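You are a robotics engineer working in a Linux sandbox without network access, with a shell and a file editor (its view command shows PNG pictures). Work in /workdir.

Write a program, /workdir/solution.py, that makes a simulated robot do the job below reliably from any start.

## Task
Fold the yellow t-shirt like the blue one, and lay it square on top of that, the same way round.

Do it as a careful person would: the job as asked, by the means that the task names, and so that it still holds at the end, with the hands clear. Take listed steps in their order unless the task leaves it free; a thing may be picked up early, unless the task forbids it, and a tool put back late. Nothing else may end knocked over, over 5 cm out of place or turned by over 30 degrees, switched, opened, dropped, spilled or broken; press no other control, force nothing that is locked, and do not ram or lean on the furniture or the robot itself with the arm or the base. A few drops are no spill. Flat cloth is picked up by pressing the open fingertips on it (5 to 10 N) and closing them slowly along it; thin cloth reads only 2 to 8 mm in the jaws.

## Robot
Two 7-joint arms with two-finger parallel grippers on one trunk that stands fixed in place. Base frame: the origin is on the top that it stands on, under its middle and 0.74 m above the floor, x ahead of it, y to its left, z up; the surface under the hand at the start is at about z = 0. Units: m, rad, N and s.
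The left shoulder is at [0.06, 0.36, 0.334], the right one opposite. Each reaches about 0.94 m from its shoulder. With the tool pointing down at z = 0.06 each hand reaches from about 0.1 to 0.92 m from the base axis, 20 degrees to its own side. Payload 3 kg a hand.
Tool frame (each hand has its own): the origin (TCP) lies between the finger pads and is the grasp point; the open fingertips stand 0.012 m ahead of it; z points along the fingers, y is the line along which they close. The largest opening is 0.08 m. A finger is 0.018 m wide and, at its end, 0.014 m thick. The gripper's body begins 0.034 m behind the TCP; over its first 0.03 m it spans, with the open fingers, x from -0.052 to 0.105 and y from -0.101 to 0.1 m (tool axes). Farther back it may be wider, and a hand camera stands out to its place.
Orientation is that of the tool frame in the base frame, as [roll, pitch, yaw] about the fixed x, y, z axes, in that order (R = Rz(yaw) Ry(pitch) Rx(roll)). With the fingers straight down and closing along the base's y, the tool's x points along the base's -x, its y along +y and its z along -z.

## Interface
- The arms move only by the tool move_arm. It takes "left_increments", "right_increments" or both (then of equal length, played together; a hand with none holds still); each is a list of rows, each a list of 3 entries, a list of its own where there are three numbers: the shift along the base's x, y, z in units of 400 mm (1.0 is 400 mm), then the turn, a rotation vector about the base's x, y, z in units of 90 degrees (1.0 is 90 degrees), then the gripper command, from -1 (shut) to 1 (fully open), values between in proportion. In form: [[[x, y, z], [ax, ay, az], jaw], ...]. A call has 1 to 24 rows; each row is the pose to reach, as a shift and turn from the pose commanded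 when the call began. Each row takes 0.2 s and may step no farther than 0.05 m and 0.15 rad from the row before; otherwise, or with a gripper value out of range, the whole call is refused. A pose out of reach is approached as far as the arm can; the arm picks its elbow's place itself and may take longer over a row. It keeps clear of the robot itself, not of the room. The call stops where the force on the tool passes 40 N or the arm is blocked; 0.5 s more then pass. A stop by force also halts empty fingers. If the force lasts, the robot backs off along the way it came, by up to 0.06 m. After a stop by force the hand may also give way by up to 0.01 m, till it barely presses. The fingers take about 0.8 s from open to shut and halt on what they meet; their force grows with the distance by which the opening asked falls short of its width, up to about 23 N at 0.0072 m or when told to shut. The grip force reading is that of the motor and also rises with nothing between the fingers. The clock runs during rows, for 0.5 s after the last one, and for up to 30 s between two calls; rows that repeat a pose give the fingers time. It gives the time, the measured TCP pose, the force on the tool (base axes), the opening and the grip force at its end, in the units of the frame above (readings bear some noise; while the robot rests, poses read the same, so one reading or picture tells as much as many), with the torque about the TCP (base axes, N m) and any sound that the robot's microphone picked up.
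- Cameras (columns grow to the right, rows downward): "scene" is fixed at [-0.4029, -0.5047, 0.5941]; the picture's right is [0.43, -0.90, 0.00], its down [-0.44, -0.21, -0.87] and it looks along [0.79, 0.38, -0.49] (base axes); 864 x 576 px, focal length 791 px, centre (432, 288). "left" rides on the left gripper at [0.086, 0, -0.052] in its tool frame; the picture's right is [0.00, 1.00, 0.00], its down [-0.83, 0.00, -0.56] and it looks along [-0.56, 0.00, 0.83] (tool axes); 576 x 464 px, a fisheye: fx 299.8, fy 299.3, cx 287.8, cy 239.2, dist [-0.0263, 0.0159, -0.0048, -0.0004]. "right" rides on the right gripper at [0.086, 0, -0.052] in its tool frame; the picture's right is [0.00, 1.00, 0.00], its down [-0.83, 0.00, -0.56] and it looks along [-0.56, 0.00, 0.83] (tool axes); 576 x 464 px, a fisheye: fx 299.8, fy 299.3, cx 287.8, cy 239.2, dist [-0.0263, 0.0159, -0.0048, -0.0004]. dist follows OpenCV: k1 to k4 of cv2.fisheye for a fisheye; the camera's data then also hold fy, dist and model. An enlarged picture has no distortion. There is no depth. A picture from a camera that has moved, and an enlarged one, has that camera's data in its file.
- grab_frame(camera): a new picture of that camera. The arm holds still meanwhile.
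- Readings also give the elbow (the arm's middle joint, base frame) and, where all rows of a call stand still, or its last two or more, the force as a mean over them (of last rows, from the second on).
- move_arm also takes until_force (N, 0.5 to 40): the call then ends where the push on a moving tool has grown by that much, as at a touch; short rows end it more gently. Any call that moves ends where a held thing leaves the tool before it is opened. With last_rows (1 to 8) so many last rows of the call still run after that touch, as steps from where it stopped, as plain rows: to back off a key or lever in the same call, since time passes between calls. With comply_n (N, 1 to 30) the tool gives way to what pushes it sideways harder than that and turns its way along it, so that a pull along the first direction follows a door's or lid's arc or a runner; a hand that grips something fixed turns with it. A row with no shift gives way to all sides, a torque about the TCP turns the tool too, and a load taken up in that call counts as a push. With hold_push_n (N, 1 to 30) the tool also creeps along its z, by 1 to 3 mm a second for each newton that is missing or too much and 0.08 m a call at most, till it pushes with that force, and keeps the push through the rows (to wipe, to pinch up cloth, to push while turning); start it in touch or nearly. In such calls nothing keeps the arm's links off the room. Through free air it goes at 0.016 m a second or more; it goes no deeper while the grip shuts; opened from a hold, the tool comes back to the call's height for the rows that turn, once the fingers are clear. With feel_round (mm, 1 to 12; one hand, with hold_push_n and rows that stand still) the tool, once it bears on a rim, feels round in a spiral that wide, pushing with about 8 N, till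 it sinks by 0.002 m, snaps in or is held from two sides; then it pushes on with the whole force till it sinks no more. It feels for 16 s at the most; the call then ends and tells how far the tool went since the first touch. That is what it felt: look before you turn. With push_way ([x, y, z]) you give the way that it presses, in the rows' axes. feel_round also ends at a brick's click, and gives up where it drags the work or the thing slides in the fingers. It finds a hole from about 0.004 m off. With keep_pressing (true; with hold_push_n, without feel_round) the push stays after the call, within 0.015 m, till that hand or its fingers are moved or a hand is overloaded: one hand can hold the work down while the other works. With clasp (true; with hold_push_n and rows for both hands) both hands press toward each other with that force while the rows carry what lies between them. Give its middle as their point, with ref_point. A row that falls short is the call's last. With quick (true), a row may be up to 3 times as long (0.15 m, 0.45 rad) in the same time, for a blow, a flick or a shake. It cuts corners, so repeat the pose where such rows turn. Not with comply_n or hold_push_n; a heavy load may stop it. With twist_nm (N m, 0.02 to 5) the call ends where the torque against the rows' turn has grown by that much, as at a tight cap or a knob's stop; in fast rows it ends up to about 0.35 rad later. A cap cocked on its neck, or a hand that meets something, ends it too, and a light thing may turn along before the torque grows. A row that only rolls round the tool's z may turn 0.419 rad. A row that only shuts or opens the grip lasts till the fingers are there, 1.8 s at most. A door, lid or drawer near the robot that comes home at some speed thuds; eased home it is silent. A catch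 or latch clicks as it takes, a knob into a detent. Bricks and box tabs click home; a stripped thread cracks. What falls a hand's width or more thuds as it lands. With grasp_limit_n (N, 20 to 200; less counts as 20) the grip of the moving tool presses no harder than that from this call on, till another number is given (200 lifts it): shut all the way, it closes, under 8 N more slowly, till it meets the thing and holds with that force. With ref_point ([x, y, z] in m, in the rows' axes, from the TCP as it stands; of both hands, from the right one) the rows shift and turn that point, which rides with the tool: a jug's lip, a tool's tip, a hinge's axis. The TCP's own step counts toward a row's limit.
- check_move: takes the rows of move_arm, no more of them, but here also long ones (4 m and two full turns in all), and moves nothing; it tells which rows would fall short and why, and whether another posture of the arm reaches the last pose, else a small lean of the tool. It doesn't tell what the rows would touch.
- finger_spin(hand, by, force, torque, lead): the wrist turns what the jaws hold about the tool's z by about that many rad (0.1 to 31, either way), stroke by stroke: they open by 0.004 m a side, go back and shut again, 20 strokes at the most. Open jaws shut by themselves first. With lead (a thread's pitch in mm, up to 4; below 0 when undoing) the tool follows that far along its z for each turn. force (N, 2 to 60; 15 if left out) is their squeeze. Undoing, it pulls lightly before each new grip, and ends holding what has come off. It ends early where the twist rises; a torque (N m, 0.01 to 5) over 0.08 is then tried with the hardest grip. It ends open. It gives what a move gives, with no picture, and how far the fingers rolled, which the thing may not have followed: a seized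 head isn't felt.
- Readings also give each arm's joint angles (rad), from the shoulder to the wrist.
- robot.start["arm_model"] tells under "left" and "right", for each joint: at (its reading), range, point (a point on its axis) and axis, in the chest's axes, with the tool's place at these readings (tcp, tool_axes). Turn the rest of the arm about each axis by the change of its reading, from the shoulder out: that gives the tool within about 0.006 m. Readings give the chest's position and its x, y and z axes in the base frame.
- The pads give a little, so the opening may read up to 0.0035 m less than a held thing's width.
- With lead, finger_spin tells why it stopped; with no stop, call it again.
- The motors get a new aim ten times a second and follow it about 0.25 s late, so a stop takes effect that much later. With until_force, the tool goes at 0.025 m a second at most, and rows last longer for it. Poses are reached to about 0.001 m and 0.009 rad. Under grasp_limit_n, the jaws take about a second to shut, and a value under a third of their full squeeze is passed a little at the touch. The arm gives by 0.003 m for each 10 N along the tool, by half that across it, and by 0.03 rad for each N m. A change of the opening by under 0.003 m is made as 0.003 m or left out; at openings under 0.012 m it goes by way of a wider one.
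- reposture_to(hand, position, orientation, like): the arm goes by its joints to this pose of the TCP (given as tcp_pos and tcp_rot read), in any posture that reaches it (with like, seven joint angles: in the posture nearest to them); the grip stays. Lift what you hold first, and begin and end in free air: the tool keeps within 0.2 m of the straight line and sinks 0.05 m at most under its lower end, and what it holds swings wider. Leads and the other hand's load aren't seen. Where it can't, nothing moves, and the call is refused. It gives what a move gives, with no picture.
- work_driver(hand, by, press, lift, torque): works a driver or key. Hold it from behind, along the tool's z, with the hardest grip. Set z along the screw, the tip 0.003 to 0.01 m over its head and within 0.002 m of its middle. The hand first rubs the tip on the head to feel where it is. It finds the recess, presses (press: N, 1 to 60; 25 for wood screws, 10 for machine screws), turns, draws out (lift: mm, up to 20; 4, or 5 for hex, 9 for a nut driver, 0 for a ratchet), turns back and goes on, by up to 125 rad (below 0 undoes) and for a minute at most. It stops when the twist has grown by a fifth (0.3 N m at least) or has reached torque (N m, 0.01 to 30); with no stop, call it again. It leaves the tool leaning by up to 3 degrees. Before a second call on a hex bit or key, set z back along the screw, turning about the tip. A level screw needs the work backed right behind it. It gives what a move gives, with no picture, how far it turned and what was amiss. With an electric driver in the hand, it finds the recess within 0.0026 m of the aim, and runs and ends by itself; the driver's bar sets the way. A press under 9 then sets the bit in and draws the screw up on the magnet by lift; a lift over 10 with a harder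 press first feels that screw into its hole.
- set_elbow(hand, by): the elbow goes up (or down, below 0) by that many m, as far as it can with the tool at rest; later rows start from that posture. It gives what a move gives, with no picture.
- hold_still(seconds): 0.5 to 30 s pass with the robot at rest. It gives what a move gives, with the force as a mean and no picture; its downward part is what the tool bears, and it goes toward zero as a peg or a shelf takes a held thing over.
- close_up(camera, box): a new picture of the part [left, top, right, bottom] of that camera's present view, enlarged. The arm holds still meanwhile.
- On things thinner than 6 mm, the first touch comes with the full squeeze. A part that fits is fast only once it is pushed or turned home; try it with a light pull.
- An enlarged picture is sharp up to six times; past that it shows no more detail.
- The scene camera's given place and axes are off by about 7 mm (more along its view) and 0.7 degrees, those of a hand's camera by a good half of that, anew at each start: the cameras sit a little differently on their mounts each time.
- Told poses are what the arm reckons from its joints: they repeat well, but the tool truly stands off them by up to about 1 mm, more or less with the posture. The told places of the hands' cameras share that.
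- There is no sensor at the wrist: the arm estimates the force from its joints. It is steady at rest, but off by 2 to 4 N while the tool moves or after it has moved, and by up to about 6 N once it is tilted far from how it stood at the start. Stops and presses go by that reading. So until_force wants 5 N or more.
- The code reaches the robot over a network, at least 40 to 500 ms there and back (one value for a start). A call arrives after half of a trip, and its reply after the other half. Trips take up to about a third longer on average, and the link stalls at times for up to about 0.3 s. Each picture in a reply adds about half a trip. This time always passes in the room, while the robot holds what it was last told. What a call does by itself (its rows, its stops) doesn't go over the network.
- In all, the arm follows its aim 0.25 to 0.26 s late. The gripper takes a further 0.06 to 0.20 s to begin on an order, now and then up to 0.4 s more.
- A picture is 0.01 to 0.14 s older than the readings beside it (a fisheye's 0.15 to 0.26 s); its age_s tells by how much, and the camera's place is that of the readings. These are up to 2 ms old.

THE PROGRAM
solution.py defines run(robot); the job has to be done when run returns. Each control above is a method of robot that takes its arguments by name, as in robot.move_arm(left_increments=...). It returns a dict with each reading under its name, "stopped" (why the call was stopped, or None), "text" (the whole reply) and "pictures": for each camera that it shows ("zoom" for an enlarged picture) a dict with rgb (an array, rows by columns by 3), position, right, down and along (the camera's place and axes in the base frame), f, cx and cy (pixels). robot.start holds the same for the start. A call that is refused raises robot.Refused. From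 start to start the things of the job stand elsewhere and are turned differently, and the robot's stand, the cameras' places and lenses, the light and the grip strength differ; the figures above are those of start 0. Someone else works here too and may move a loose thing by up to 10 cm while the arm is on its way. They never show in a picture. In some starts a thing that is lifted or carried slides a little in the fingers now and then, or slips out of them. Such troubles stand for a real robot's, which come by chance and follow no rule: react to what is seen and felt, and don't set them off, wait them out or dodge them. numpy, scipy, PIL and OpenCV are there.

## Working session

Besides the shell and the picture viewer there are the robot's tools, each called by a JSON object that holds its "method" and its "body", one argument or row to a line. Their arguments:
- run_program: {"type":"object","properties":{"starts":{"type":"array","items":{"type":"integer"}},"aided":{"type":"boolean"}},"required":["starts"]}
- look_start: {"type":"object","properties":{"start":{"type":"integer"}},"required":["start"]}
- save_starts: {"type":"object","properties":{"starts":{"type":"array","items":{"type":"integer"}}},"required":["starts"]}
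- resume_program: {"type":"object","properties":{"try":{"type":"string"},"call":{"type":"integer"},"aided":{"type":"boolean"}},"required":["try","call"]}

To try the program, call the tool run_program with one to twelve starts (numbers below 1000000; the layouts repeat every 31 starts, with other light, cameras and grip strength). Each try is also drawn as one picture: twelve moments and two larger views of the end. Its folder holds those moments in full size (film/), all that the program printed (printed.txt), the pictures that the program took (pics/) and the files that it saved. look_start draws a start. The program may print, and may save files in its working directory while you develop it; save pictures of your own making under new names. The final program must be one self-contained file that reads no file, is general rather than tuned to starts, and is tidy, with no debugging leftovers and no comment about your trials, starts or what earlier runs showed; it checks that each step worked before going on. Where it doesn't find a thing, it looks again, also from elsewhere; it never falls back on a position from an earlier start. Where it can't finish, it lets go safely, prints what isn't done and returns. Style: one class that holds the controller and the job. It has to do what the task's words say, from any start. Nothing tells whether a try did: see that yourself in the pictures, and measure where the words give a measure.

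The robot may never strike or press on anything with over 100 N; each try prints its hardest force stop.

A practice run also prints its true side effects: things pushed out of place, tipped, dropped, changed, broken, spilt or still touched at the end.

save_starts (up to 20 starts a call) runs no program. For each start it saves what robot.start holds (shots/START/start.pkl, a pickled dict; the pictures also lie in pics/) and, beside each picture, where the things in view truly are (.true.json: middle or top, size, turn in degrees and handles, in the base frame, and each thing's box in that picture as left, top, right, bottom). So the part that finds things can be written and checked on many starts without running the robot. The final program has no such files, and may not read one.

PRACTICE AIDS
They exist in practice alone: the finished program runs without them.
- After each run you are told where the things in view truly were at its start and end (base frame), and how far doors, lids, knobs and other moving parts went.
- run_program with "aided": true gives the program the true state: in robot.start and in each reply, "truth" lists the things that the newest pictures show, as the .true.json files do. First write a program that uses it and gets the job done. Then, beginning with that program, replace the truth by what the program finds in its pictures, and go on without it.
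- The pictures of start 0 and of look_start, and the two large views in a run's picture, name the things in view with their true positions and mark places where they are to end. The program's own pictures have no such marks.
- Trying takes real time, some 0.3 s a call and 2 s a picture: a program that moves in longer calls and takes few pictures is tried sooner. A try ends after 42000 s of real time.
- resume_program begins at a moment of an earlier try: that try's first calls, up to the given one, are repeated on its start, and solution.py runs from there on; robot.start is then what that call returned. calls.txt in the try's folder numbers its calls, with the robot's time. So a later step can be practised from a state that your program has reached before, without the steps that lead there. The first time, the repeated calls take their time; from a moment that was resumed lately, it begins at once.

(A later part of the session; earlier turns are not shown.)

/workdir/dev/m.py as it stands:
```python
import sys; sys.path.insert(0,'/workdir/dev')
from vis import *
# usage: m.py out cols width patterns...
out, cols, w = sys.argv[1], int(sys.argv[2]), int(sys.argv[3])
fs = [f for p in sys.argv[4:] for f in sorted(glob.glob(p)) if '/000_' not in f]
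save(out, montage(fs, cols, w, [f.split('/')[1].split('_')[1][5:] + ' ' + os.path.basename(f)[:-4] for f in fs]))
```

```bash
cd /workdir && cat src/40_job.py; cat dev/e10.py; cat dev/devbase.py; cat dev/build.sh
```

```text
    # ------------------------------------------------------------------ the job

    def survey(self):
        """Map the table and find the pile."""
        self.park()
        pictures = {h: self.photo(h) for h in HANDS}
        self.map_table(pictures)
        piles = [(abs(pile.middle[1] - self.pose[h][1]), pile) for h in HANDS if (pile := self.find_pile(pictures[h]))]
        self.pile = min(piles, key=lambda found: found[0])[1]
        view = np.where(MAP[..., 1:] > 0, *(self.top_view(pictures[h], 0.01) for h in HANDS))
        self.shirt_at = MAP[self.yellow(view)].mean(0)
        self.trace("survey", table=self.table, walls=self.walls, pile=self.pile, shirt=self.shirt_at)

    def look(self, height=0.004):
        """A sharp picture of the shirt from above, and its patch on the map."""
        hand = self.park(self.shirt_at)
        picture = self.robot.close_up(camera=hand, box=[108, 20, 468, 380])["pictures"]["zoom"]
        view = self.top_view(picture, height)
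        mask = self.yellow(view)
        if not mask.any():
            raise Trouble("the shirt is not where it was")
        self.shirt_at = MAP[mask].mean(0)
        self.trace("look", view=view, hand=hand)
        return picture, mask

    def within(self, mask, point, inset):
        """The point of a patch nearest to one given that lies inset from its rim and clear of the table's edge."""
        points = MAP[(ndimage.distance_transform_edt(mask) * CELL >= inset) & (MAP[..., 0] < self.table[0] - 0.025)]
        return points[np.argmin(np.linalg.norm(points - point, axis=1))]

    def hang_length(self, hand):
        """How far the shirt hangs below a hand, as the other hand's camera sees it."""
        picture, top = self.photo(OTHER[hand]), self.pose[hand][:3]
        across = np.r_[along(heading(top[:2] - picture["position"][:2]) + np.pi / 2), 0]
        drop, aside = np.meshgrid(np.arange(0, top[2] + 0.03, CELL), np.arange(-0.2, 0.2, CELL), indexing="ij")
        mask = self.yellow(self.sample(picture, top + aside[..., None] * across - drop[..., None] * [0, 0, 1]))
        return min(drop[mask].max(), 0.5) if mask.any() else 0.2

    def take_lowest(self, hand, spot):
        """Let the shirt hang from a hand, trail its lowest end onto the table and pinch that with the other hand."""
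        other, side = OTHER[hand], SIDE[hand]
        watch = self.at(other, spot + [0.02, -side * 0.3], 0.34, side * np.pi / 2, tilt=-0.3, opening=0.08)
        aside = self.at(other, (max(self.pose[other][0], 0.36), -side * max(-side * self.pose[other][1], -side * watch[1])),
                        max(self.pose[other][2], 0.32))
        yaw = np.clip(self.pose[hand][3] * -side, 0.0, 2.0) * -side
        self.go({hand: [self.at(hand, (self.pose[hand][:2] + spot) / 2, max(0.3, self.pose[hand][2])),
                        self.at(hand, spot, 0.55, yaw)], other: [aside, watch]}, [LOOSE, HOLDING])
        length = self.hang_length(hand)
        self.trace("state", length=length)
        self.go({hand: [self.at(hand, spot, min(length + 0.02, 0.54)),
                        self.at(hand, spot + [0.03, side * 0.25], max(length - 0.21, 0.08))],
                 other: [self.at(other, spot + [0.02, -side * 0.26], 0.32, tilt=0.0),
                         self.at(other, spot + [0.02, -side * 0.07], 0.24, tilt=0.25)]}, [LOOSE, HOLDING], 0.035)
        view = self.top_view(self.photo(other), 0.004)
        mask = self.yellow(view) & (np.linalg.norm(MAP - spot, axis=2) < 0.2)
        if not mask.any():
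            raise Trouble("the shirt's end did not reach the table")
        tip, out = self.tip_of(mask, [0, -side])
        self.trace("tip", view=view, points=[tip])
        self.take({other: Grip(tip - 0.018 * out, out[::-1] * [-1, 1], 0.04, anchored=False)})
        return length

    def shake_out(self):
        """Work hand over hand to a sleeve and the opposite hem corner, and lay the shirt down from those."""
        _, mask = self.look(0.012)
        choices = [(self.reach(h, tip) + max(0, 0.06 - self.room[self.cell(tip)]) + max(0, tip[0] - self.table[0] + 0.05)
                    + 0.01 * self.chance.random(), h, tip, out)
                   for tip, out in (self.tip_of(mask, along(a)) for a in np.arange(0, 6.2, 0.5)) for h in HANDS]
        _, hand, tip, out = min(choices, key=lambda choice: choice[0])
        self.take({hand: Grip(self.within(mask, tip - 0.02 * out, 0.005), out[::-1] * [-1, 1], 0.05, 0.002, False)})
        spots = np.column_stack([np.full(41, 0.38), np.linspace(-0.2, 0.2, 41)])
        spot = max(spots, key=lambda p: min(self.room[self.cell(p)], 0.15) - 0.2 * abs(p[1]))
        for turn in range(6):
            length = self.take_lowest(hand, spot)
            if turn and length > 0.42:
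                middle = spot[1] + np.clip(spot[1], -0.1, 0.1)
                self.go({h: [self.at(h, self.pose[h], 0.15 + self.pose[h][2] / 2),
                             self.at(h, (0.42, middle + SIDE[h] * 0.2), 0.37)] for h in HANDS}, [LOOSE, HOLDING])
                span = self.stretch()
                if span > 0.43:
                    spot = self.find_spot(span, [(0, -span / 2), (0, -0.1), (0, 0), (0, 0.1), (0, span / 2), (0.23, -0.1), (0.23, 0.1)])
                    self.lay(spot, span - 0.01, 0.26)
                    self.shirt_at = spot[0] + 0.1 * along(spot[1])
                    return spot
            self.release([hand], 0.07)
            hand = OTHER[hand]
        raise Trouble("the shirt does not hang by its corners")

    @staticmethod
    def cell(point):
        return tuple(np.clip(np.round((point - MAP[0, 0]) / CELL).astype(int), 0, np.array(MAP.shape[:2]) - 1))

    def side_spot(self, neck):
        """The spot for the shirt laid down from one side, with its neck to the left (1) or right (-1)."""
        body = [(outward, neck * left) for outward in (0, 0.22) for left in (-0.19, -0.1, 0, 0.1, 0.2)]
        return self.find_spot(0.35, body + [(0.3, neck * 0.11)])

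    def turn_over(self, shoulder, hem, span=None):
        """Lift the shirt by a shoulder and the hem on that side, and trail it down with that side nearest."""
        neck = np.sign(shoulder.place[1] - hem.place[1])
        grips = dict(zip(HANDS, (shoulder, hem)[::int(neck)]))
        spot = self.side_spot(neck)
        apart = grips["left"].place - grips["right"].place
        turn = wrap(spot[1] + np.pi / 2 - heading(apart))
        first = span or max(np.linalg.norm(apart), 0.3)
        way = self.laying(spot, first, 0.3 if span else 0.34, turn)
        for h in HANDS:
            way[h].insert(0, (*(0.6 * grips[h].place + 0.4 * np.array(way[h][0][:2])), 0.2, 0.4 * turn))
        route = self.take(grips, way, [HOLDING] * 6)
        if span:
            self.set_down(route)
        else:
            self.follow({h: poses[:2] for h, poses in route.items()})
            self.lay(spot, self.stretch(), 0.34)
        self.shirt_at = spot[0] + 0.13 * along(spot[1])

    def open_out(self, spot):
        """From the diagonal lie, lift the sleeve that points away and the hem corner on its side."""
        _, mask = self.look()
        rim = self.outline(mask)
        outward, left = ((rim - spot[0]) @ axes_of(spot[1])).T
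        cuff, ends = np.argmax(outward), [np.argmax(way * left - 0.3 * outward) for way in (1, -1)]
        paths, hollows = [], []
        for end, other in (ends, ends[::-1]):
            step = 1 if (end - cuff) % len(rim) < (other - cuff) % len(rim) else -1
            paths.append(rim[(cuff + step * np.arange((step * (end - cuff)) % len(rim) + 1)) % len(rim)])
            chord = paths[-1][-1] - rim[cuff]
            inward = unit(chord[::-1] * [-1, 1]) * np.sign((rim[other] - rim[cuff]) @ (chord[::-1] * [-1, 1]))
            hollows.append(((paths[-1] - rim[cuff]) @ inward).max() - 0.2 * np.linalg.norm(chord))
        to_hem, to_top = paths if hollows[0] > hollows[1] else paths[::-1]
        seam = to_top[np.argmax(np.linalg.norm(to_top - to_top[0], axis=1) > 0.11)]
        shoulder = self.within(mask, seam, 0.014)
        tip, out = self.tip_of(mask, unit(to_hem[-1] - to_top[-1]))
        hem = tip - 0.018 * out
        self.trace("open_out", hollows=np.array(hollows), points=[shoulder, hem, rim[cuff]])
        self.turn_over(Grip(shoulder, unit(seam - shoulder)[::-1] * [-1, 1], 0.04, anchored=False),
                       Grip(hem, out[::-1] * [-1, 1], 0.04, anchored=False))

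    def lay_flat(self):
        """Turn the shirt over till it lies flat on its face with the near side folded in; gives how it lies."""
        for _ in range(4):
            picture, mask = self.look()
            lie = self.fit_shirt(mask)
            front = self.neckline(picture, lie.collar, lie.frame, 0.004)[0]
            corners = lie.collar + self.shirt_corners(lie.shape) @ lie.frame
            near_top, near_hem, far_pit, far_hem, near_length, far_length, _, sleeve = lie.shape
            self.trace("lie", shape=lie.shape, error=lie.error, front=front, lines=[corners])
            if lie.error > 0.012:
                break
            if (front < 0.42 and lie.error < 0.006 and 0.07 < near_top < 0.11 and 0.2 < near_hem + far_hem < 0.26
                    and sleeve > 0.6):
                return lie, mask
            out = unit(corners[1] - corners[0])
            shoulder = self.within(mask, lie.collar + [0.04, 0.09] @ lie.frame, 0.012)
            corner = self.tip_of(mask & (np.linalg.norm(MAP - corners[1], axis=2) < 0.04) & (MAP[..., 0] < self.table[0]), out + lie.frame[0])[0]
            hem = self.within(mask, corner - self.hem_in * out - 0.014 * lie.frame[0], 0.011)
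            self.trace("grips", points=[shoulder, hem])
            self.turn_over(Grip(shoulder, lie.frame[1], 0.04, anchored=False), Grip(hem, out, self.hem_gap, anchored=False),
                           np.clip(np.linalg.norm(shoulder - hem), 0.345, 0.36) + 0.005)
        raise Trouble("the shirt does not come to lie flat")

    def fold_far_side(self, lie, mask):
        """Fold the far hem corner and sleeve in, so that the shirt is as wide as the blue one."""
        corners = lie.collar + self.shirt_corners(lie.shape) @ lie.frame
        down = unit(corners[0] - corners[-1])
        out = down[::-1] * [-1, 1] * np.sign(lie.frame[1] @ (down[::-1] * [-1, 1]))
        top = lie.collar + [0.03, np.clip(WIDTH - lie.shape[0], 0.08, 0.1)] @ lie.frame
        bottom = corners[0] + WIDTH * out
        out = unit(out - (out @ unit(bottom - top)) * unit(bottom - top))
        corner = self.tip_of(mask & (np.linalg.norm(MAP - corners[1], axis=2) < 0.04), out + down)[0]
        pair = [Grip(self.within(mask, corners[4], 0.016), out, 0.032),
                Grip(self.within(mask, corner - 0.009 * out - 0.014 * down, 0.006), out, 0.032)]
        grips, way = dict(zip(HANDS, sorted(pair, key=lambda grip: -grip.place[1]))), {}
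        for h, grip in grips.items():
            held = grip.place - grip.gap / 2 * out
            radius = (held - top) @ out
            way[h] = [(*(held - radius * (1 - c) * out - 0.006 * (c < 0) * out), 0.022 + s * max(radius, 0.02), 0.0)
                      for c, s in ((0.55, 0.55), (0.0, 0.9), (-0.65, 0.55), (-1.0, 0.0))]
        self.trace("fold", points=[g.place for g in pair], lines=[[top, bottom]])
        self.follow(self.take(grips, way, [HOLDING] * 4), 0.025)
        self.let_fall(grips, -out)
        return top, down, out

    def tuck(self, mask, line, out, level=0.0):
        """Fold in the part of the shirt that sticks out farthest beyond a line."""
        tip = self.tip_of(mask, out)[0]
        place = self.within(mask, tip - 0.012 * out, 0.008)
        hand = min(HANDS, key=lambda h: self.reach(h, place) + 0.1 * abs(place[1] - self.shoulder(h)[1]))
        held = place - 0.016 * out
        radius = max((held - line) @ out + 0.01, 0.025)
        way = [(*(held - radius * (1 - c) * out), 0.024 + s * radius, 0.0)
               for c, s in ((0.55, 0.55), (0.0, 0.9), (-0.65, 0.55), (-1.2, 0.0))]
        self.trace("tuck", points=[place])
        self.follow(self.take({hand: Grip(place, out, 0.032, level)}, {hand: way}, [HOLDING] * 4), 0.025)
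        self.let_fall([hand], -out)

    def let_fall(self, hands, onward):
        """Open the jaws while moving on, so that the pinched edge falls forward."""
        self.send({h: np.array([np.r_[self.pose[h][:2] + shift * onward, self.pose[h][2] + rise, self.pose[h][3:6], 0.025]
                                for shift, rise in ((0, 0), (0, 0), (0.004, 0), (0.018, 0.003), (0.032, 0.01), (0.04, 0.03))])
                   for h in hands})

    def fold_in_half(self, down):
        """Carry the end that lies nearer to the robot's middle over the other; gives the collar end's heading and if it is on top."""
        _, mask = self.look(0.008)
        points = MAP[mask]
        angle = np.radians(cv2.minAreaRect(points.astype(np.float32))[2])
        down = max((along(angle + k * np.pi / 2) for k in range(4)), key=lambda way: way @ down)
        neck_first = abs((points.mean(0) - 0.2 * down)[1]) < abs((points.mean(0) + 0.2 * down)[1]) + 0.1
        out = -down if neck_first else down
        across = out[::-1] * [-1, 1] * np.sign(-out[1])
        depth, side = points @ out, points @ across
        last, first = np.percentile(depth, [0.3, 99.7])
        edges = np.percentile(side[np.abs(depth - first + 0.06) < 0.02], [1, 99]) + [0.022, -0.022]
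        ends = np.percentile(side[np.abs(depth - last - 0.06) < 0.02], [1, 99])
        fold = (first + last) / 2 - 0.005 * (1 if neck_first else -1)
        inset = 0.034 if neck_first else 0.016
        near = HANDS[int(points.mean(0)[1] < 0)]
        pull = np.clip(abs((last * out + edges[0] * across)[1]) - 0.38, 0, 0.3)
        options = []
        for order in ((OTHER[near], near), (near, OTHER[near])):
            grips, way = {}, {}
            for h, edge in zip(order, edges):
                grips[h] = Grip((first - inset) * out + edge * across, out, 0.045, 0.002)
                radius = first - inset - 0.0225 - fold
                stations = [(radius + pull / 2, 0.05, 0), (radius + pull, 0.055, 0)] if pull else []
                stations += [(pull + c * radius, 0.025 + s * radius, (1 - c) / 2) for c, s in
                             ((0.55, 0.6), (0.0, 0.9), (-0.55, 0.58), (-0.9, 0.2), (-1.03, 0.02))]
                way[h] = [(*((fold + d) * out + (edge + share * (ends.mean() - edges.mean())) * across), z, 0.0)
                          for d, z, share in stations]
            options.append((grips, way))
        self.trace("half", neck_first=neck_first, pull=pull, length=first - last, edges=edges, ends=ends, points=[g.place for g in grips.values()])
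        for grips, way in options:
            try:
                self.follow(self.take(grips, way, [HOLDING] * len(way[near])), 0.03)
                break
            except NoWay:
                pass
        else:
            raise Trouble("no way to fold in half")
        self.let_fall(grips, -out)
        self.shirt_at = (fold + pull - 0.1) * out + ends.mean() * across
        return -out, neck_first


class X(Dev):
    def packet(self, tag, collar, height=0.012):
        pic, mask = self.look(height)
        box = self.fit_packet(mask, collar)
        self.trace(tag, middle=box.middle, heading=box.heading, size=np.array(box[2:]), lines=[self.rim_of(box), self.rim_of(self.pile)])
        return box, mask

    def pull(self, h, box, goal, level, lift):
        d = unit(goal - box.middle)
        local = d @ axes_of(box.heading)
        reach = np.min(np.array(box[2:]) / 2 / (np.abs(local) + 1e-6))
        p = box.middle + (reach - 0.008) * d
        dist = np.linalg.norm(goal - box.middle)
        held = p - 0.017 * d
        way = [(*(held + 0.012 * d), lift, 0), (*(held + 0.5 * dist * d), lift, 0), (*(held + (dist + 0.005) * d), 0.06, 0)]
        route = self.take({h: Grip(p, d, 0.04, level)}, {h: way}, [HOLDING] * 3)
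        self.follow(route, 0.02)
        self.let_fall([h], d)
        self.shirt_at = goal

    def job(self):
        run = int(os.getcwd().split('/')[-1][:3]) if '/runs/' in os.getcwd() else RUN
        if self.pose['left'][2] < 0.2:
            self.follow({'left': np.array([self.at('left', (0.25, -0.25), 0.12), self.at('left', (0.3, -0.05), 0.25)]),
                         'right': np.array([np.r_[0.43, -0.38, 0.14, self.pose['right'][3:]], np.r_[0.45, -0.38, 0.25, self.pose['right'][3:]]])})
        self.survey()
        pile = self.pile
        box, mask = self.packet('start', -np.pi / 2)
        A = axes_of(pile.heading)
        stage = pile.middle + A @ ([0.11, 0.235] if run % 2 else [0.03, 0.235])
        turn = wrap(pile.heading - box.heading)
        way = [(0.33, -0.15, 0.017, turn / 2), (0.3, -0.02, 0.017, turn), (*stage, 0.017, turn)]
        h = 'right'
        route = self.approach({h: Grip(box.middle, along(box.heading), 0.08, 0.003)}, {h: way}, [PINCHING] * 3, shut=False)
        self.press(route, 4.0 if run % 2 else 7.0)
        poses = route[h][3:]; poses[:, 2] = self.pose[h][2]
        chain = self.spread(np.vstack([self.pose[h], poses]), [10, 9, 5])
        self.send({h: chain}); self.trace('state')
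        self.shirt_at = stage
        box, mask = self.packet('staged', pile.heading)
        if abs(wrap(box.heading - pile.heading)) > 0.3 or np.linalg.norm(box.middle - stage) > 0.05:
            return
        self.pull('left', box, pile.middle + A @ [0.03, 0], 0.004, 0.06)
        box, mask = self.packet('up', pile.heading, 0.052)
        self.pull('left', box, pile.middle, 0.046, 0.062)
        box, mask = self.packet('final', pile.heading, 0.052)


def run(robot):
    x = X(robot)
    try:
        x.job()
    except Trouble as e:
        x.trace('state', 'TROUBLE', e)
        print('trouble', e)


import os, time, pickle


class Dev(ShirtFolder):
    def __init__(self, robot):
        self.t0 = time.time()
        self.S = int(os.getcwd().split('start')[-1].split('_')[0]) if 'start' in os.getcwd() else 0
        self.tee = None
        self.nshot = 0
        self.hem_in, self.hem_gap = [(0.046, 0.04), (0.04, 0.06), (0.044, 0.08)][self.S % 3]
        super().__init__(robot)
        for h in HANDS:
            if robot.start[h + '_width'] < 0.02:
                self.opening[h] = 0.0
        self.read(robot.start)

    def trace(self, *words, **things):
        np.set_printoptions(precision=3, suppress=True, linewidth=250)
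        s = self.state
        view, pts, lines = things.pop('view', None), things.pop('points', ()), things.pop('lines', ())
        if view is not None:
            self.view = view
        if words[0] == 'look':
            self.shot_y = self.shirt_at[1]
            self.photo(things.pop('hand'))
        if view is not None and words[0] != 'look' or len(pts) or len(lines):
            self.shot(words[0], self.view, pts, lines)
        if words[0] == 'hanging':
            self.photo('scene')
        if words and words[0] in ('pinched', 'state', 'hanging'):
            words += tuple(f"{h[0]}:{self.pose[h][:6]} F{s[h+'_ft_force']} w={s[h+'_width']} q={np.round(s[h+'_joint angles'],1).tolist()}" for h in HANDS)
        with open('log.txt', 'a') as f:
            print(f"{s['time']:6.1f} {time.time()-self.t0:5.0f}", *words, *(f"{k}={np.round(v,3) if isinstance(v,(float,np.floating,np.ndarray)) else v}" for k, v in things.items()), file=f)

    def photo(self, hand):
        r = self.robot.grab_frame(camera=hand)
        self.state = dict(self.state, time=r.get('time', self.state['time']))
        for t in r.get('truth', []):
            if 'yellow' in t['name']:
                self.tee = t
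                self.trace(f'<{hand}>', t.get('own_corners'), 'neck', t.get('neck'), 'open', t.get('lies_open'), 'top', t['top_z'], {k: v for k, v in t.items() if k not in ('name', 'centre', 'corners', 'top_z', 'own_corners', 'lies_open', 'neck', 'box')} or '')
        return r['pictures'][hand]

    def send(self, rows, **options):
        r = super().send(rows, **options)
        if r['stopped']:
            self.trace('STOP', r['stopped'][:140])
        return r

    def ease(self, route, stiffness, rounds):
        r = super().ease(route, stiffness, rounds)
        if r[2] > 0.008 and rounds > 2:
            ch = {h: np.vstack([self.pose[h], p]) for h, p in r[0].items()}
            n = len(next(iter(ch.values()))) - 1
            f = self.faults({h: self.spread(c, np.full(n, 8))[None] for h, c in ch.items()})[0].reshape(n, 8, -1).max(1)
            names = [h[0] + '.' + k for h in HANDS if h in ch for k in 'joint lag wall mast foot table self'.split()] + ['arms']
            self.trace('  faults', [(int(i), names[j], round(float(f[i, j]), 3)) for i, j in zip(*np.nonzero(f > 0.006))], {h: np.round(p[[0, -1], :6], 2).tolist() for h, p in r[0].items()})
        return r

    def shot(self, tag, view, pts=(), lines=()):
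        im = np.ascontiguousarray(view[::-1, ::-1])
        px = lambda p: (int(round((MAP[0, -1, 1] - p[1]) / CELL)), int(round((MAP[-1, 0, 0] - p[0]) / CELL)))
        for x in np.arange(0.1, 0.71, 0.1):
            for y in np.arange(-0.9, 0.91, 0.1):
                cv2.circle(im, px((x, y)), 1 if abs(y) > .01 else 2, (255, 255, 255), -1)
        for i, p in enumerate(pts):
            cv2.circle(im, px(p), 3, [(255, 0, 0), (0, 255, 0), (0, 0, 255), (255, 0, 255), (0, 255, 255)][i % 5], -1)
        for l in lines:
            cv2.polylines(im, [np.array([px(p) for p in l])], True, (0, 255, 255), 1)
        c = px((0, getattr(self, 'shot_y', -0.35)))[0]
        self.nshot += 1
        cv2.imwrite(f'v{self.nshot:02d}_{tag}.png', im[40:-10, max(c - 210, 0):c + 210, ::-1])
#!/bin/sh
# build.sh [experiment.py]: core for offline tests, and solution.py
cd /workdir; cat src/[0-9]*.py > tmp/core.py
[ -n "$1" ] && cat tmp/core.py dev/devbase.py "$1" > solution.py && python -m py_compile solution.py
true
```

{"method": "resume_program", "body": {
  "try": "014_start17",
  "call": 113,
  "aided": true
}}

```text
start 17: the program ran to its end; ended at 381 s after 44 calls; force stops 0; side effects: sh pile was pushed out of place; sh pile was pushed out of place; picture: runs/019_start17/film.png
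truly, at the start (base frame, m): yellow t-shirt middle [0.283, -0.086, 0.022], its own corners (two of the hem, then the upper outer ends) [[0.33, -0.056, 0.003], [0.28, -0.092, 0.002], [0.242, -0.029, 0.001], [0.342, -0.194, 0.002]], the middle of its top edge [0.242, -0.127, 0.002], 22% lying open; folded blue t-shirt middle [0.31, 0.314, 0.031], turned 100.0 degrees; folded white t-shirt middle [0.3, 0.302, 0.01], turned 98.0 degrees
truly, at the end (base frame, m): yellow t-shirt middle [0.307, 0.305, 0.027], its own corners (two of the hem, then the upper outer ends) [[0.193, 0.367, 0.042], [0.237, 0.218, 0.021], [0.258, 0.188, 0.003], [0.315, 0.268, 0.022]], the middle of its top edge [0.193, 0.295, 0.011], 30% lying open
```

```bash
cd /workdir && ls runs | tail -3 && cat runs/019_start17/log.txt | cut -c1-330 && ls runs/019_start17 && python dev/m.py tmp/m.png 2 840 'runs/019_start17/v*.png'
```

```text
017_start17
018_start17
019_start17
 288.9     2 plan cost=0.068 worst=0.0
 300.0    10 <left> [[0.262, -0.356, 0.027], [0.424, -0.366, 0.025], [0.436, -0.338, 0.002], [0.383, -0.283, 0.007]] neck [0.343, -0.393, 0.002] open 0.29 top 0.04 
 300.0    12 <right> [[0.262, -0.356, 0.027], [0.424, -0.366, 0.025], [0.436, -0.338, 0.002], [0.383, -0.283, 0.007]] neck [0.343, -0.393, 0.002] open 0.29 top 0.04 
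 300.0    12 floor match=0.6150000095367432
 300.0    12 pile ends=[0.008 0.024]
 300.0    12 pile ends=[0.007 0.021]
 300.0    12 survey table=[ 0.51  -0.73   0.662] walls=[-0.215  1.    -0.75   0.682] pile=Pile(middle=array([0.315, 0.307]), heading=np.float64(-2.9483812652556827), length=0.21236483752727509, width=0.17537058889865875) shirt=[ 0.338 -0.295]
 300.0    12 plan cost=0.02 worst=0.0
 303.9    15 <right> [[0.262, -0.356, 0.027], [0.424, -0.366, 0.025], [0.436, -0.338, 0.002], [0.383, -0.283, 0.007]] neck [0.343, -0.393, 0.002] open 0.29 top 0.04 
 303.9    15 look
 303.9    15 start middle=[ 0.339 -0.295] heading=-1.485 size=[0.2   0.202]
 303.9    15 plan cost=0.294 worst=0.002
 313.3    41 press z=[18.7] push=[7.2]
 314.6    54 press z=[18.8] push=[5.8]
 320.2   109 state l:[ 0.381  0.34   0.52  -0.001  0.347  0.007] F[0.5, 0.3, -0.8] w=0.0799 q=[-0.2, -0.5, 0.2, 2.0, 0.1, 1.9, -0.0] r:[ 0.253  0.055  0.019 -1.369  0.049 -0.002] F[-0.3, -2.1, 3.4] w=0.0799 q=[1.6, 0.5, -0.3, 2.5, 0.8, 0.3, 1.9]
 320.2   109 plan cost=0.087 worst=0.001
 330.4   133 <left> [[0.18, 0.12, 0.028], [0.193, -0.04, 0.023], [0.221, -0.064, 0.005], [0.27, 0.009, 0.007]] neck [0.156, 0.035, 0.002] open 0.3 top 0.038 
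 330.4   133 look
 330.4   133 staged middle=[0.259 0.039] heading=-2.943 size=[0.2   0.216]
 330.4   133 plan cost=0.797 worst=0.002
 339.6   161 press z=[21.4] push=[9.9]
 341.7   183 pinched l:[ 0.269  0.126  0.021 -0.148  0.143 -0.004] F[1.0, 3.8, 11.6] w=0.0049 q=[0.9, 0.3, 0.1, 2.8, 0.5, 0.2, 0.2] r:[ 0.379 -0.364  0.518  0.006  0.346 -0.002] F[-1.6, -0.1, 0.8] w=0.0799 q=[-0.0, -0.5, 0.0, 2.0, -0.0, 1.9, -0.0]
 348.2   248 plan cost=0.048 worst=0.0
 352.0   267 <left> [[0.157, 0.386, 0.026], [0.19, 0.222, 0.022], [0.217, 0.194, 0.003], [0.273, 0.265, 0.024]] neck [0.169, 0.303, 0.002] open 0.3 top 0.058 
 352.0   267 look
 352.0   267 up middle=[0.269 0.299] heading=-3.025 size=[0.183 0.212]
 352.0   267   faults [(2, 'l.joint', 0.028), (3, 'l.joint', 0.025)] {'left': [[0.45, 0.29, 0.31, 0.87, 0.17, 0.01], [0.39, 0.32, 0.06, 1.74, -0.0, 0.01]]}
 352.0   267 plan cost=0.545 worst=0.002
 360.1   283 press z=[59.3] push=[1.1]
 362.2   288 press z=[56.9] push=[1.9]
 363.4   290 press z=[55.9] push=[1.5]
 364.7   295 press z=[54.1] push=[1.1]
 365.9   304 press z=[52.7] push=[1.1]
 367.2   313 press z=[50.3] push=[0.8]
 368.5   324 press z=[48.7] push=[1.4]
 369.7   334 press z=[46.9] push=[1.6]
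 371.8   353 pinched l:[ 0.333  0.311  0.047 -1.377  0.23  -0.004] F[0.2, 1.2, -0.3] w=0.0043 q=[0.6, 0.1, -0.5, 3.0, -0.8, 0.2, -0.5] r:[ 0.38  -0.34   0.52  -0.004  0.348 -0.002] F[-0.6, 0.3, 0.9] w=0.0799 q=[0.0, -0.5, 0.0, 2.0, 0.0, 1.9, 0.0]
 375.7   389 plan cost=0.044 worst=0.0
 379.4   393 <left> [[0.193, 0.367, 0.042], [0.237, 0.218, 0.021], [0.258, 0.188, 0.003], [0.315, 0.268, 0.022]] neck [0.193, 0.295, 0.011] open 0.3 top 0.059 
 379.4   393 look
 379.4   393 final middle=[0.3   0.294] heading=-2.985 size=[0.196 0.2  ]
calls.txt
film
film.png
log.txt
pics
printed.txt
solution.py
v01_start.png
v02_staged.png
v03_up.png
v04_final.png
```

View /workdir/runs/019_start17/film.png

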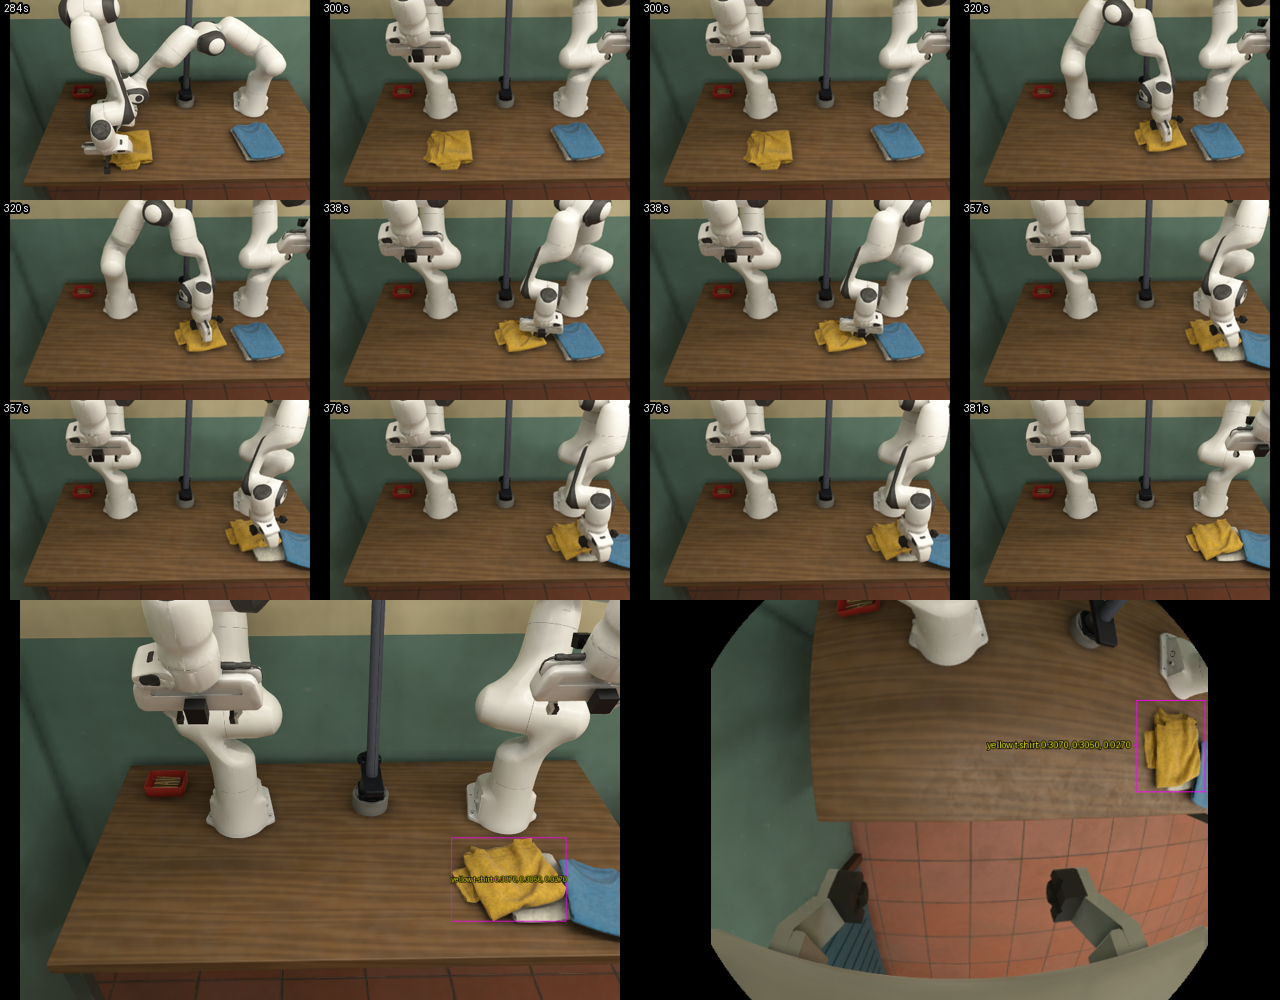

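View /workdir/tmp/m.png

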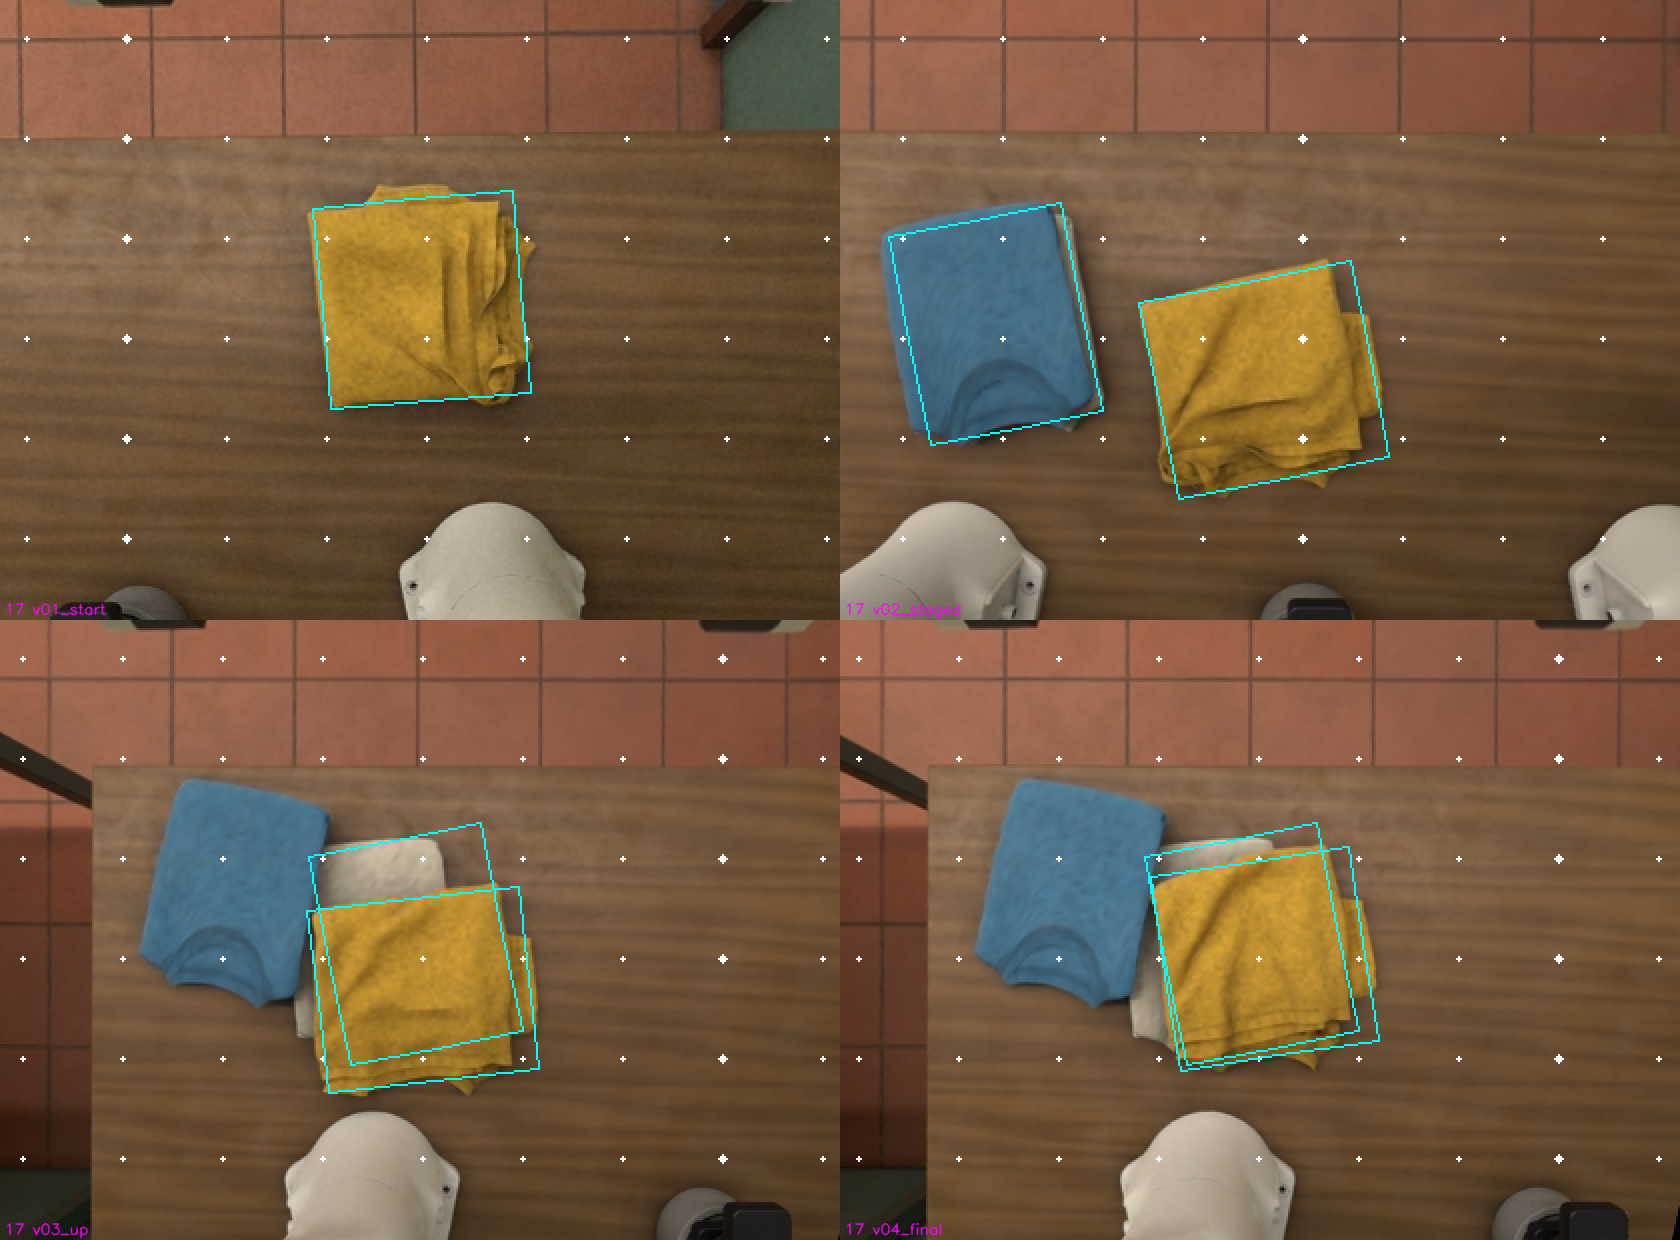

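```bash
cd /workdir
cat dev/e9.py; cat dev/dry.py dev/mock.py dev/synth2.py; python dev/m.py tmp/m.png 4 420 'runs/017_start17/v*.png' 'runs/018_start17/v*.png'; cat runs/018_start17/log.txt | cut -c1-200 | tail -22
```

```text
class X(Dev):
    def packet(self, tag, height=0.012, way=(0, 1)):
        pic, mask = self.look(height)
        pts = MAP[ndimage.binary_opening(mask, iterations=4)]
        angle = np.radians(cv2.minAreaRect(pts.astype(np.float32))[2])
        e = max((along(angle + k * np.pi / 2) for k in range(4)), key=lambda w: w @ way)
        ac = e[::-1] * [-1, 1]
        d, s = pts @ e, pts @ ac
        front = np.percentile(d, 99.5)
        sides = np.percentile(s[np.abs(d - front + 0.05) < 0.015], [1, 99])
        self.shot(tag, self.view)
        self.trace(tag, front=front, back=np.percentile(d, 0.5), sides=sides, e=e)
        return mask, e, ac, front, sides

    def drag(self, h, grip, way, step=0.025, fall=None):
        route = self.take({h: grip}, {h: way}, [HOLDING] * len(way))
        self.follow(route, step)
        self.let_fall([h], grip.out if fall is None else fall)

    def job(self):
        run = int(os.getcwd().split('/')[-1][:3]) if '/runs/' in os.getcwd() else RUN
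        if self.pose['left'][2] < 0.2:
            self.follow({'left': np.array([self.at('left', (0.25, -0.25), 0.12), self.at('left', (0.3, -0.05), 0.25)]),
                         'right': np.array([np.r_[0.43, -0.38, 0.14, self.pose['right'][3:]], np.r_[0.45, -0.38, 0.25, self.pose['right'][3:]]])})
        self.survey()
        mask, e, ac, front, sides = self.packet('start')
        pile = self.pile
        p = (front - 0.008) * e + sides.mean() * ac
        Y = np.array([0, 1.0])
        if run % 3 == 1:
            self.drag('right', Grip(p, e, 0.04, 0.003), [(*(p + 0.02 * e), 0.022, 0), (0.33, 0.08, 0.022, 0)])
            self.shirt_at = np.array([0.33, 0.0])
            mask, e, ac, front, sides = self.packet('slid')
            p = (front - 0.008) * e + sides.mean() * ac
            self.drag('left', Grip(p, e, 0.04, 0.003), [(*(p + 0.02 * e), 0.06, 0), (0.33, 0.2, 0.085, 0), (0.325, 0.3, 0.075, 0), (0.32, 0.39, 0.066, 0)])
        elif run % 3 == 2:
            self.drag('right', Grip(p, e, 0.04, 0.003), [(*(p + 0.02 * e), 0.022, 0), (0.33, 0.16, 0.022, 0)])
            self.shirt_at = np.array([0.33, 0.08])
            for h, k, goal in (('left', -1, (0.385, 0.26)), ('right', 1, (0.245, 0.26))):
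                mask, e, ac, front, sides = self.packet('slid')
                tip = self.tip_of(mask, e + k * ac)[0]
                c = tip - 0.006 * e - k * 0.02 * ac
                self.drag(h, Grip(c, e, 0.04, 0.003), [(*c, 0.07, 0), (*(c + goal) / 2, 0.09, 0), (*goal, 0.08, 0), (*goal, 0.064, 0)])
            self.shirt_at = np.array([0.33, 0.18])
            mask, e, ac, front, sides = self.packet('up', 0.05)
            p = (front - 0.008) * e + sides.mean() * ac
            self.drag('left', Grip(p, e, 0.04, 0.043), [(*(p + 0.02 * e), 0.066, 0), (0.32, 0.39, 0.066, 0)])
        else:
            tip = self.tip_of(mask, e + ac)[0]
            out = unit(e + ac)
            c = tip - 0.014 * out
            self.drag('right', Grip(c, out, 0.04, 0.003), [(*(c + 0.02 * out), 0.022, 0), (0.33, -0.1, 0.022, -0.3), (0.33, 0.12, 0.022, -0.78)], fall=Y)
            self.shirt_at = np.array([0.33, 0.0])
            mask, e, ac, front, sides = self.packet('slid')
            c = self.tip_of(mask, Y)[0] - 0.014 * Y
            self.drag('left', Grip(c, Y, 0.04, 0.003), [(*(c + 0.02 * Y), 0.05, 0), (0.33, 0.21, 0.075, 0), (0.325, 0.3, 0.07, 0), (0.32, 0.42, 0.066, 0)])
        self.shirt_at = pile.middle
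        self.packet('final', 0.055)


def run(robot):
    x = X(robot)
    try:
        x.job()
    except Trouble as e:
        x.trace('state', 'TROUBLE', e)
        print('trouble', e)
import sys, os, time; sys.path[:0]=['/workdir/dev','/workdir']
S=int(sys.argv[1]); os.makedirs(f'/workdir/tmp/dry_start{S}',exist_ok=True); os.chdir(f'/workdir/tmp/dry_start{S}')
if os.path.exists('log.txt'): os.remove('log.txt')
import solution as so; from mock import Mock
exec(sys.argv[2] if len(sys.argv)>2 else '')
so.run(Mock(S)); print(open('log.txt').read())
"""offline stand-in for the robot: kinematics only"""
import sys, pickle; sys.path.insert(0,'/workdir/dev')
import numpy as np, kin
from scipy.spatial.transform import Rotation as Rot
class Mock:
    class Refused(Exception): pass
    def __init__(s, start):
        s.n = start
        s.start = pickle.load(open(f'/workdir/shots/{start}/start.pkl','rb'))
        s.q = {h: np.array(s.start[h+'_joint angles'])[None] for h in ('left','right')}; s.t = 0; s.hist=[]
    def reply(s):
        r = dict(stopped=None, time=s.t, text='')
        for h, sd in (('left',1),('right',-1)):
            _,_,t,R = kin.fk(s.q[h], sd)
            r[h+'_tcp_pos']=t[0].tolist(); r[h+'_tcp_rot']=Rot.from_matrix(R[0]).as_euler('xyz').tolist(); r[h+'_joint angles']=s.q[h][0].tolist()
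            r[h+'_width']=0.004; r[h+'_ft_force']=[0,0,max(0,(0.018-t[0][2])*3000)]; r[h+'_grip_force']=20
        return r
    def move_arm(s, **kw):
        for h, sd in (('left',1),('right',-1)):
            rows = kw.get(h+'_increments')
            if not rows: continue
            _,_,t,R = kin.fk(s.q[h], sd); last=(np.zeros(3),Rot.identity())
            for sh, tu, j in rows:
                sh=np.array(sh)*.4; tu=Rot.from_rotvec(np.array(tu)*np.pi/2)
                assert np.linalg.norm(sh-last[0])<=(.15 if kw.get('quick') else .05) and (tu*last[1].inv()).magnitude()<=(.45 if kw.get('quick') else .15), 'step'
                last=(sh,tu)
                p=t[0]+sh
                if kw.get('until_force'): p[2]=max(p[2],0.014)
                s.q[h]=kin.ik(s.q[h],sd,p,tu.as_matrix()@R[0])
            n=len(rows)
        s.t += .2*n+.7
        return s.reply()
    def reposture_to(s, hand, position, orientation, like):
        s.q[hand]=kin.ik(np.array(like,float), 1 if hand=='left' else -1, np.array(position), Rot.from_euler('xyz',orientation).as_matrix(), it=20); s.t+=2
        return s.reply()
    def hold_still(s, seconds): s.t+=seconds; return s.reply()
    def grab_frame(s, camera):
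        import glob, vis
        d = glob.glob(f'/workdir/runs/00[567]_start{s.n}/pics/')[0]
        p = vis.load(d + {'left': '002_left.png', 'right': '003_right.png', 'scene': '000_scene.png'}[camera])
        return dict(pictures={camera: p}, time=s.t, truth=s.truth)
    def close_up(s, camera, box):
        r = s.grab_frame(camera); r['pictures']['zoom'] = r['pictures'][camera]; return r
    truth = [dict(name='yellow', own_corners=[[.25,-.6,0],[.48,-.55,0],[.48,-.2,0],[.1,-.3,0]], neck=[.3,-.18,0], top_z=0.01)]
import numpy as np, cv2
def install(so, half=(.092,.107)):
    X = so.X; MAP, CELL = so.MAP, so.CELL
    def look(self, height=0):
        if not hasattr(self,'seen'): self.seen=1; self.shirt_at=np.array(getattr(so,'AT',[.34,-.285]))
        self.park(self.shirt_at)
        m = (np.abs(MAP - self.shirt_at) < half).all(2)
        self.view = np.dstack([m * 200, m * 160, m * 0]).astype(np.uint8); self.shot_y = self.shirt_at[1]
        return None, m
    X.look = look
 300.0    12 floor match=0.6150000095367432
 300.0    12 pile ends=[0.008 0.024]
 300.0    12 pile ends=[0.007 0.021]
 300.0    12 survey table=[ 0.51  -0.73   0.662] walls=[-0.215  1.    -0.75   0.682] pile=Pile(middle=array([0.315, 0.307]), heading=np.float64(-2.9483812652556827), length=0.21236483752727509, width=
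 300.0    12 plan cost=0.02 worst=0.0
 304.0    16 <right> [[0.262, -0.356, 0.027], [0.424, -0.366, 0.025], [0.436, -0.338, 0.002], [0.383, -0.283, 0.007]] neck [0.343, -0.393, 0.002] open 0.29 top 0.04 
 304.0    16 look
 304.0    16 start front=-0.201 back=-0.407 sides=[-0.431 -0.228] e=[-0.026  1.   ]
 304.0    16 plan cost=1.224 worst=0.002
 316.3    40 press z=[21.6] push=[11.]
 318.5    64 pinched l:[ 0.38   0.34   0.52  -0.001  0.353  0.008] F[1.2, 0.7, -0.2] w=0.0799 q=[-0.2, -0.5, 0.2, 2.0, 0.1, 2.0, -0.0] r:[ 0.253 -0.234  0.022  3.938 -0.44   0.004] F[-3.3, 2.4, 12.3] 
 325.8   141 plan cost=0.07 worst=0.0
 338.9   152 <left> [[0.25, 0.038, 0.027], [0.345, -0.094, 0.024], [0.381, -0.098, 0.004], [0.383, -0.01, 0.007]] neck [0.273, -0.049, 0.002] open 0.31 top 0.039 
 338.9   152 look
 338.9   152 slid front=-0.133 back=-0.356 sides=[-0.356 -0.151] e=[-0.707  0.707]
 338.9   152 plan cost=0.341 worst=0.001
 345.1   173 press z=[21.3] push=[6.3]
 347.3   201 pinched l:[0.346 0.113 0.021 0.002 0.012 0.002] F[1.2, 2.8, 7.3] w=0.005 q=[0.7, 0.3, 0.0, 2.7, 0.1, 0.1, 0.7] r:[ 0.38  -0.42   0.52  -0.002  0.345 -0.001] F[-0.1, 0.4, -0.1] w=0.0781 q=
 354.2   279 plan cost=0.052 worst=0.0
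 357.8   285 <left> [[0.21, 0.299, 0.057], [0.359, 0.207, 0.026], [0.411, 0.201, 0.001], [0.383, 0.281, 0.049]] neck [0.284, 0.217, 0.032] open 0.31 top 0.074 
 357.8   285 look
 357.8   285 final front=0.545 back=0.338 sides=[-0.169  0.033] e=[0.625 0.781]
```

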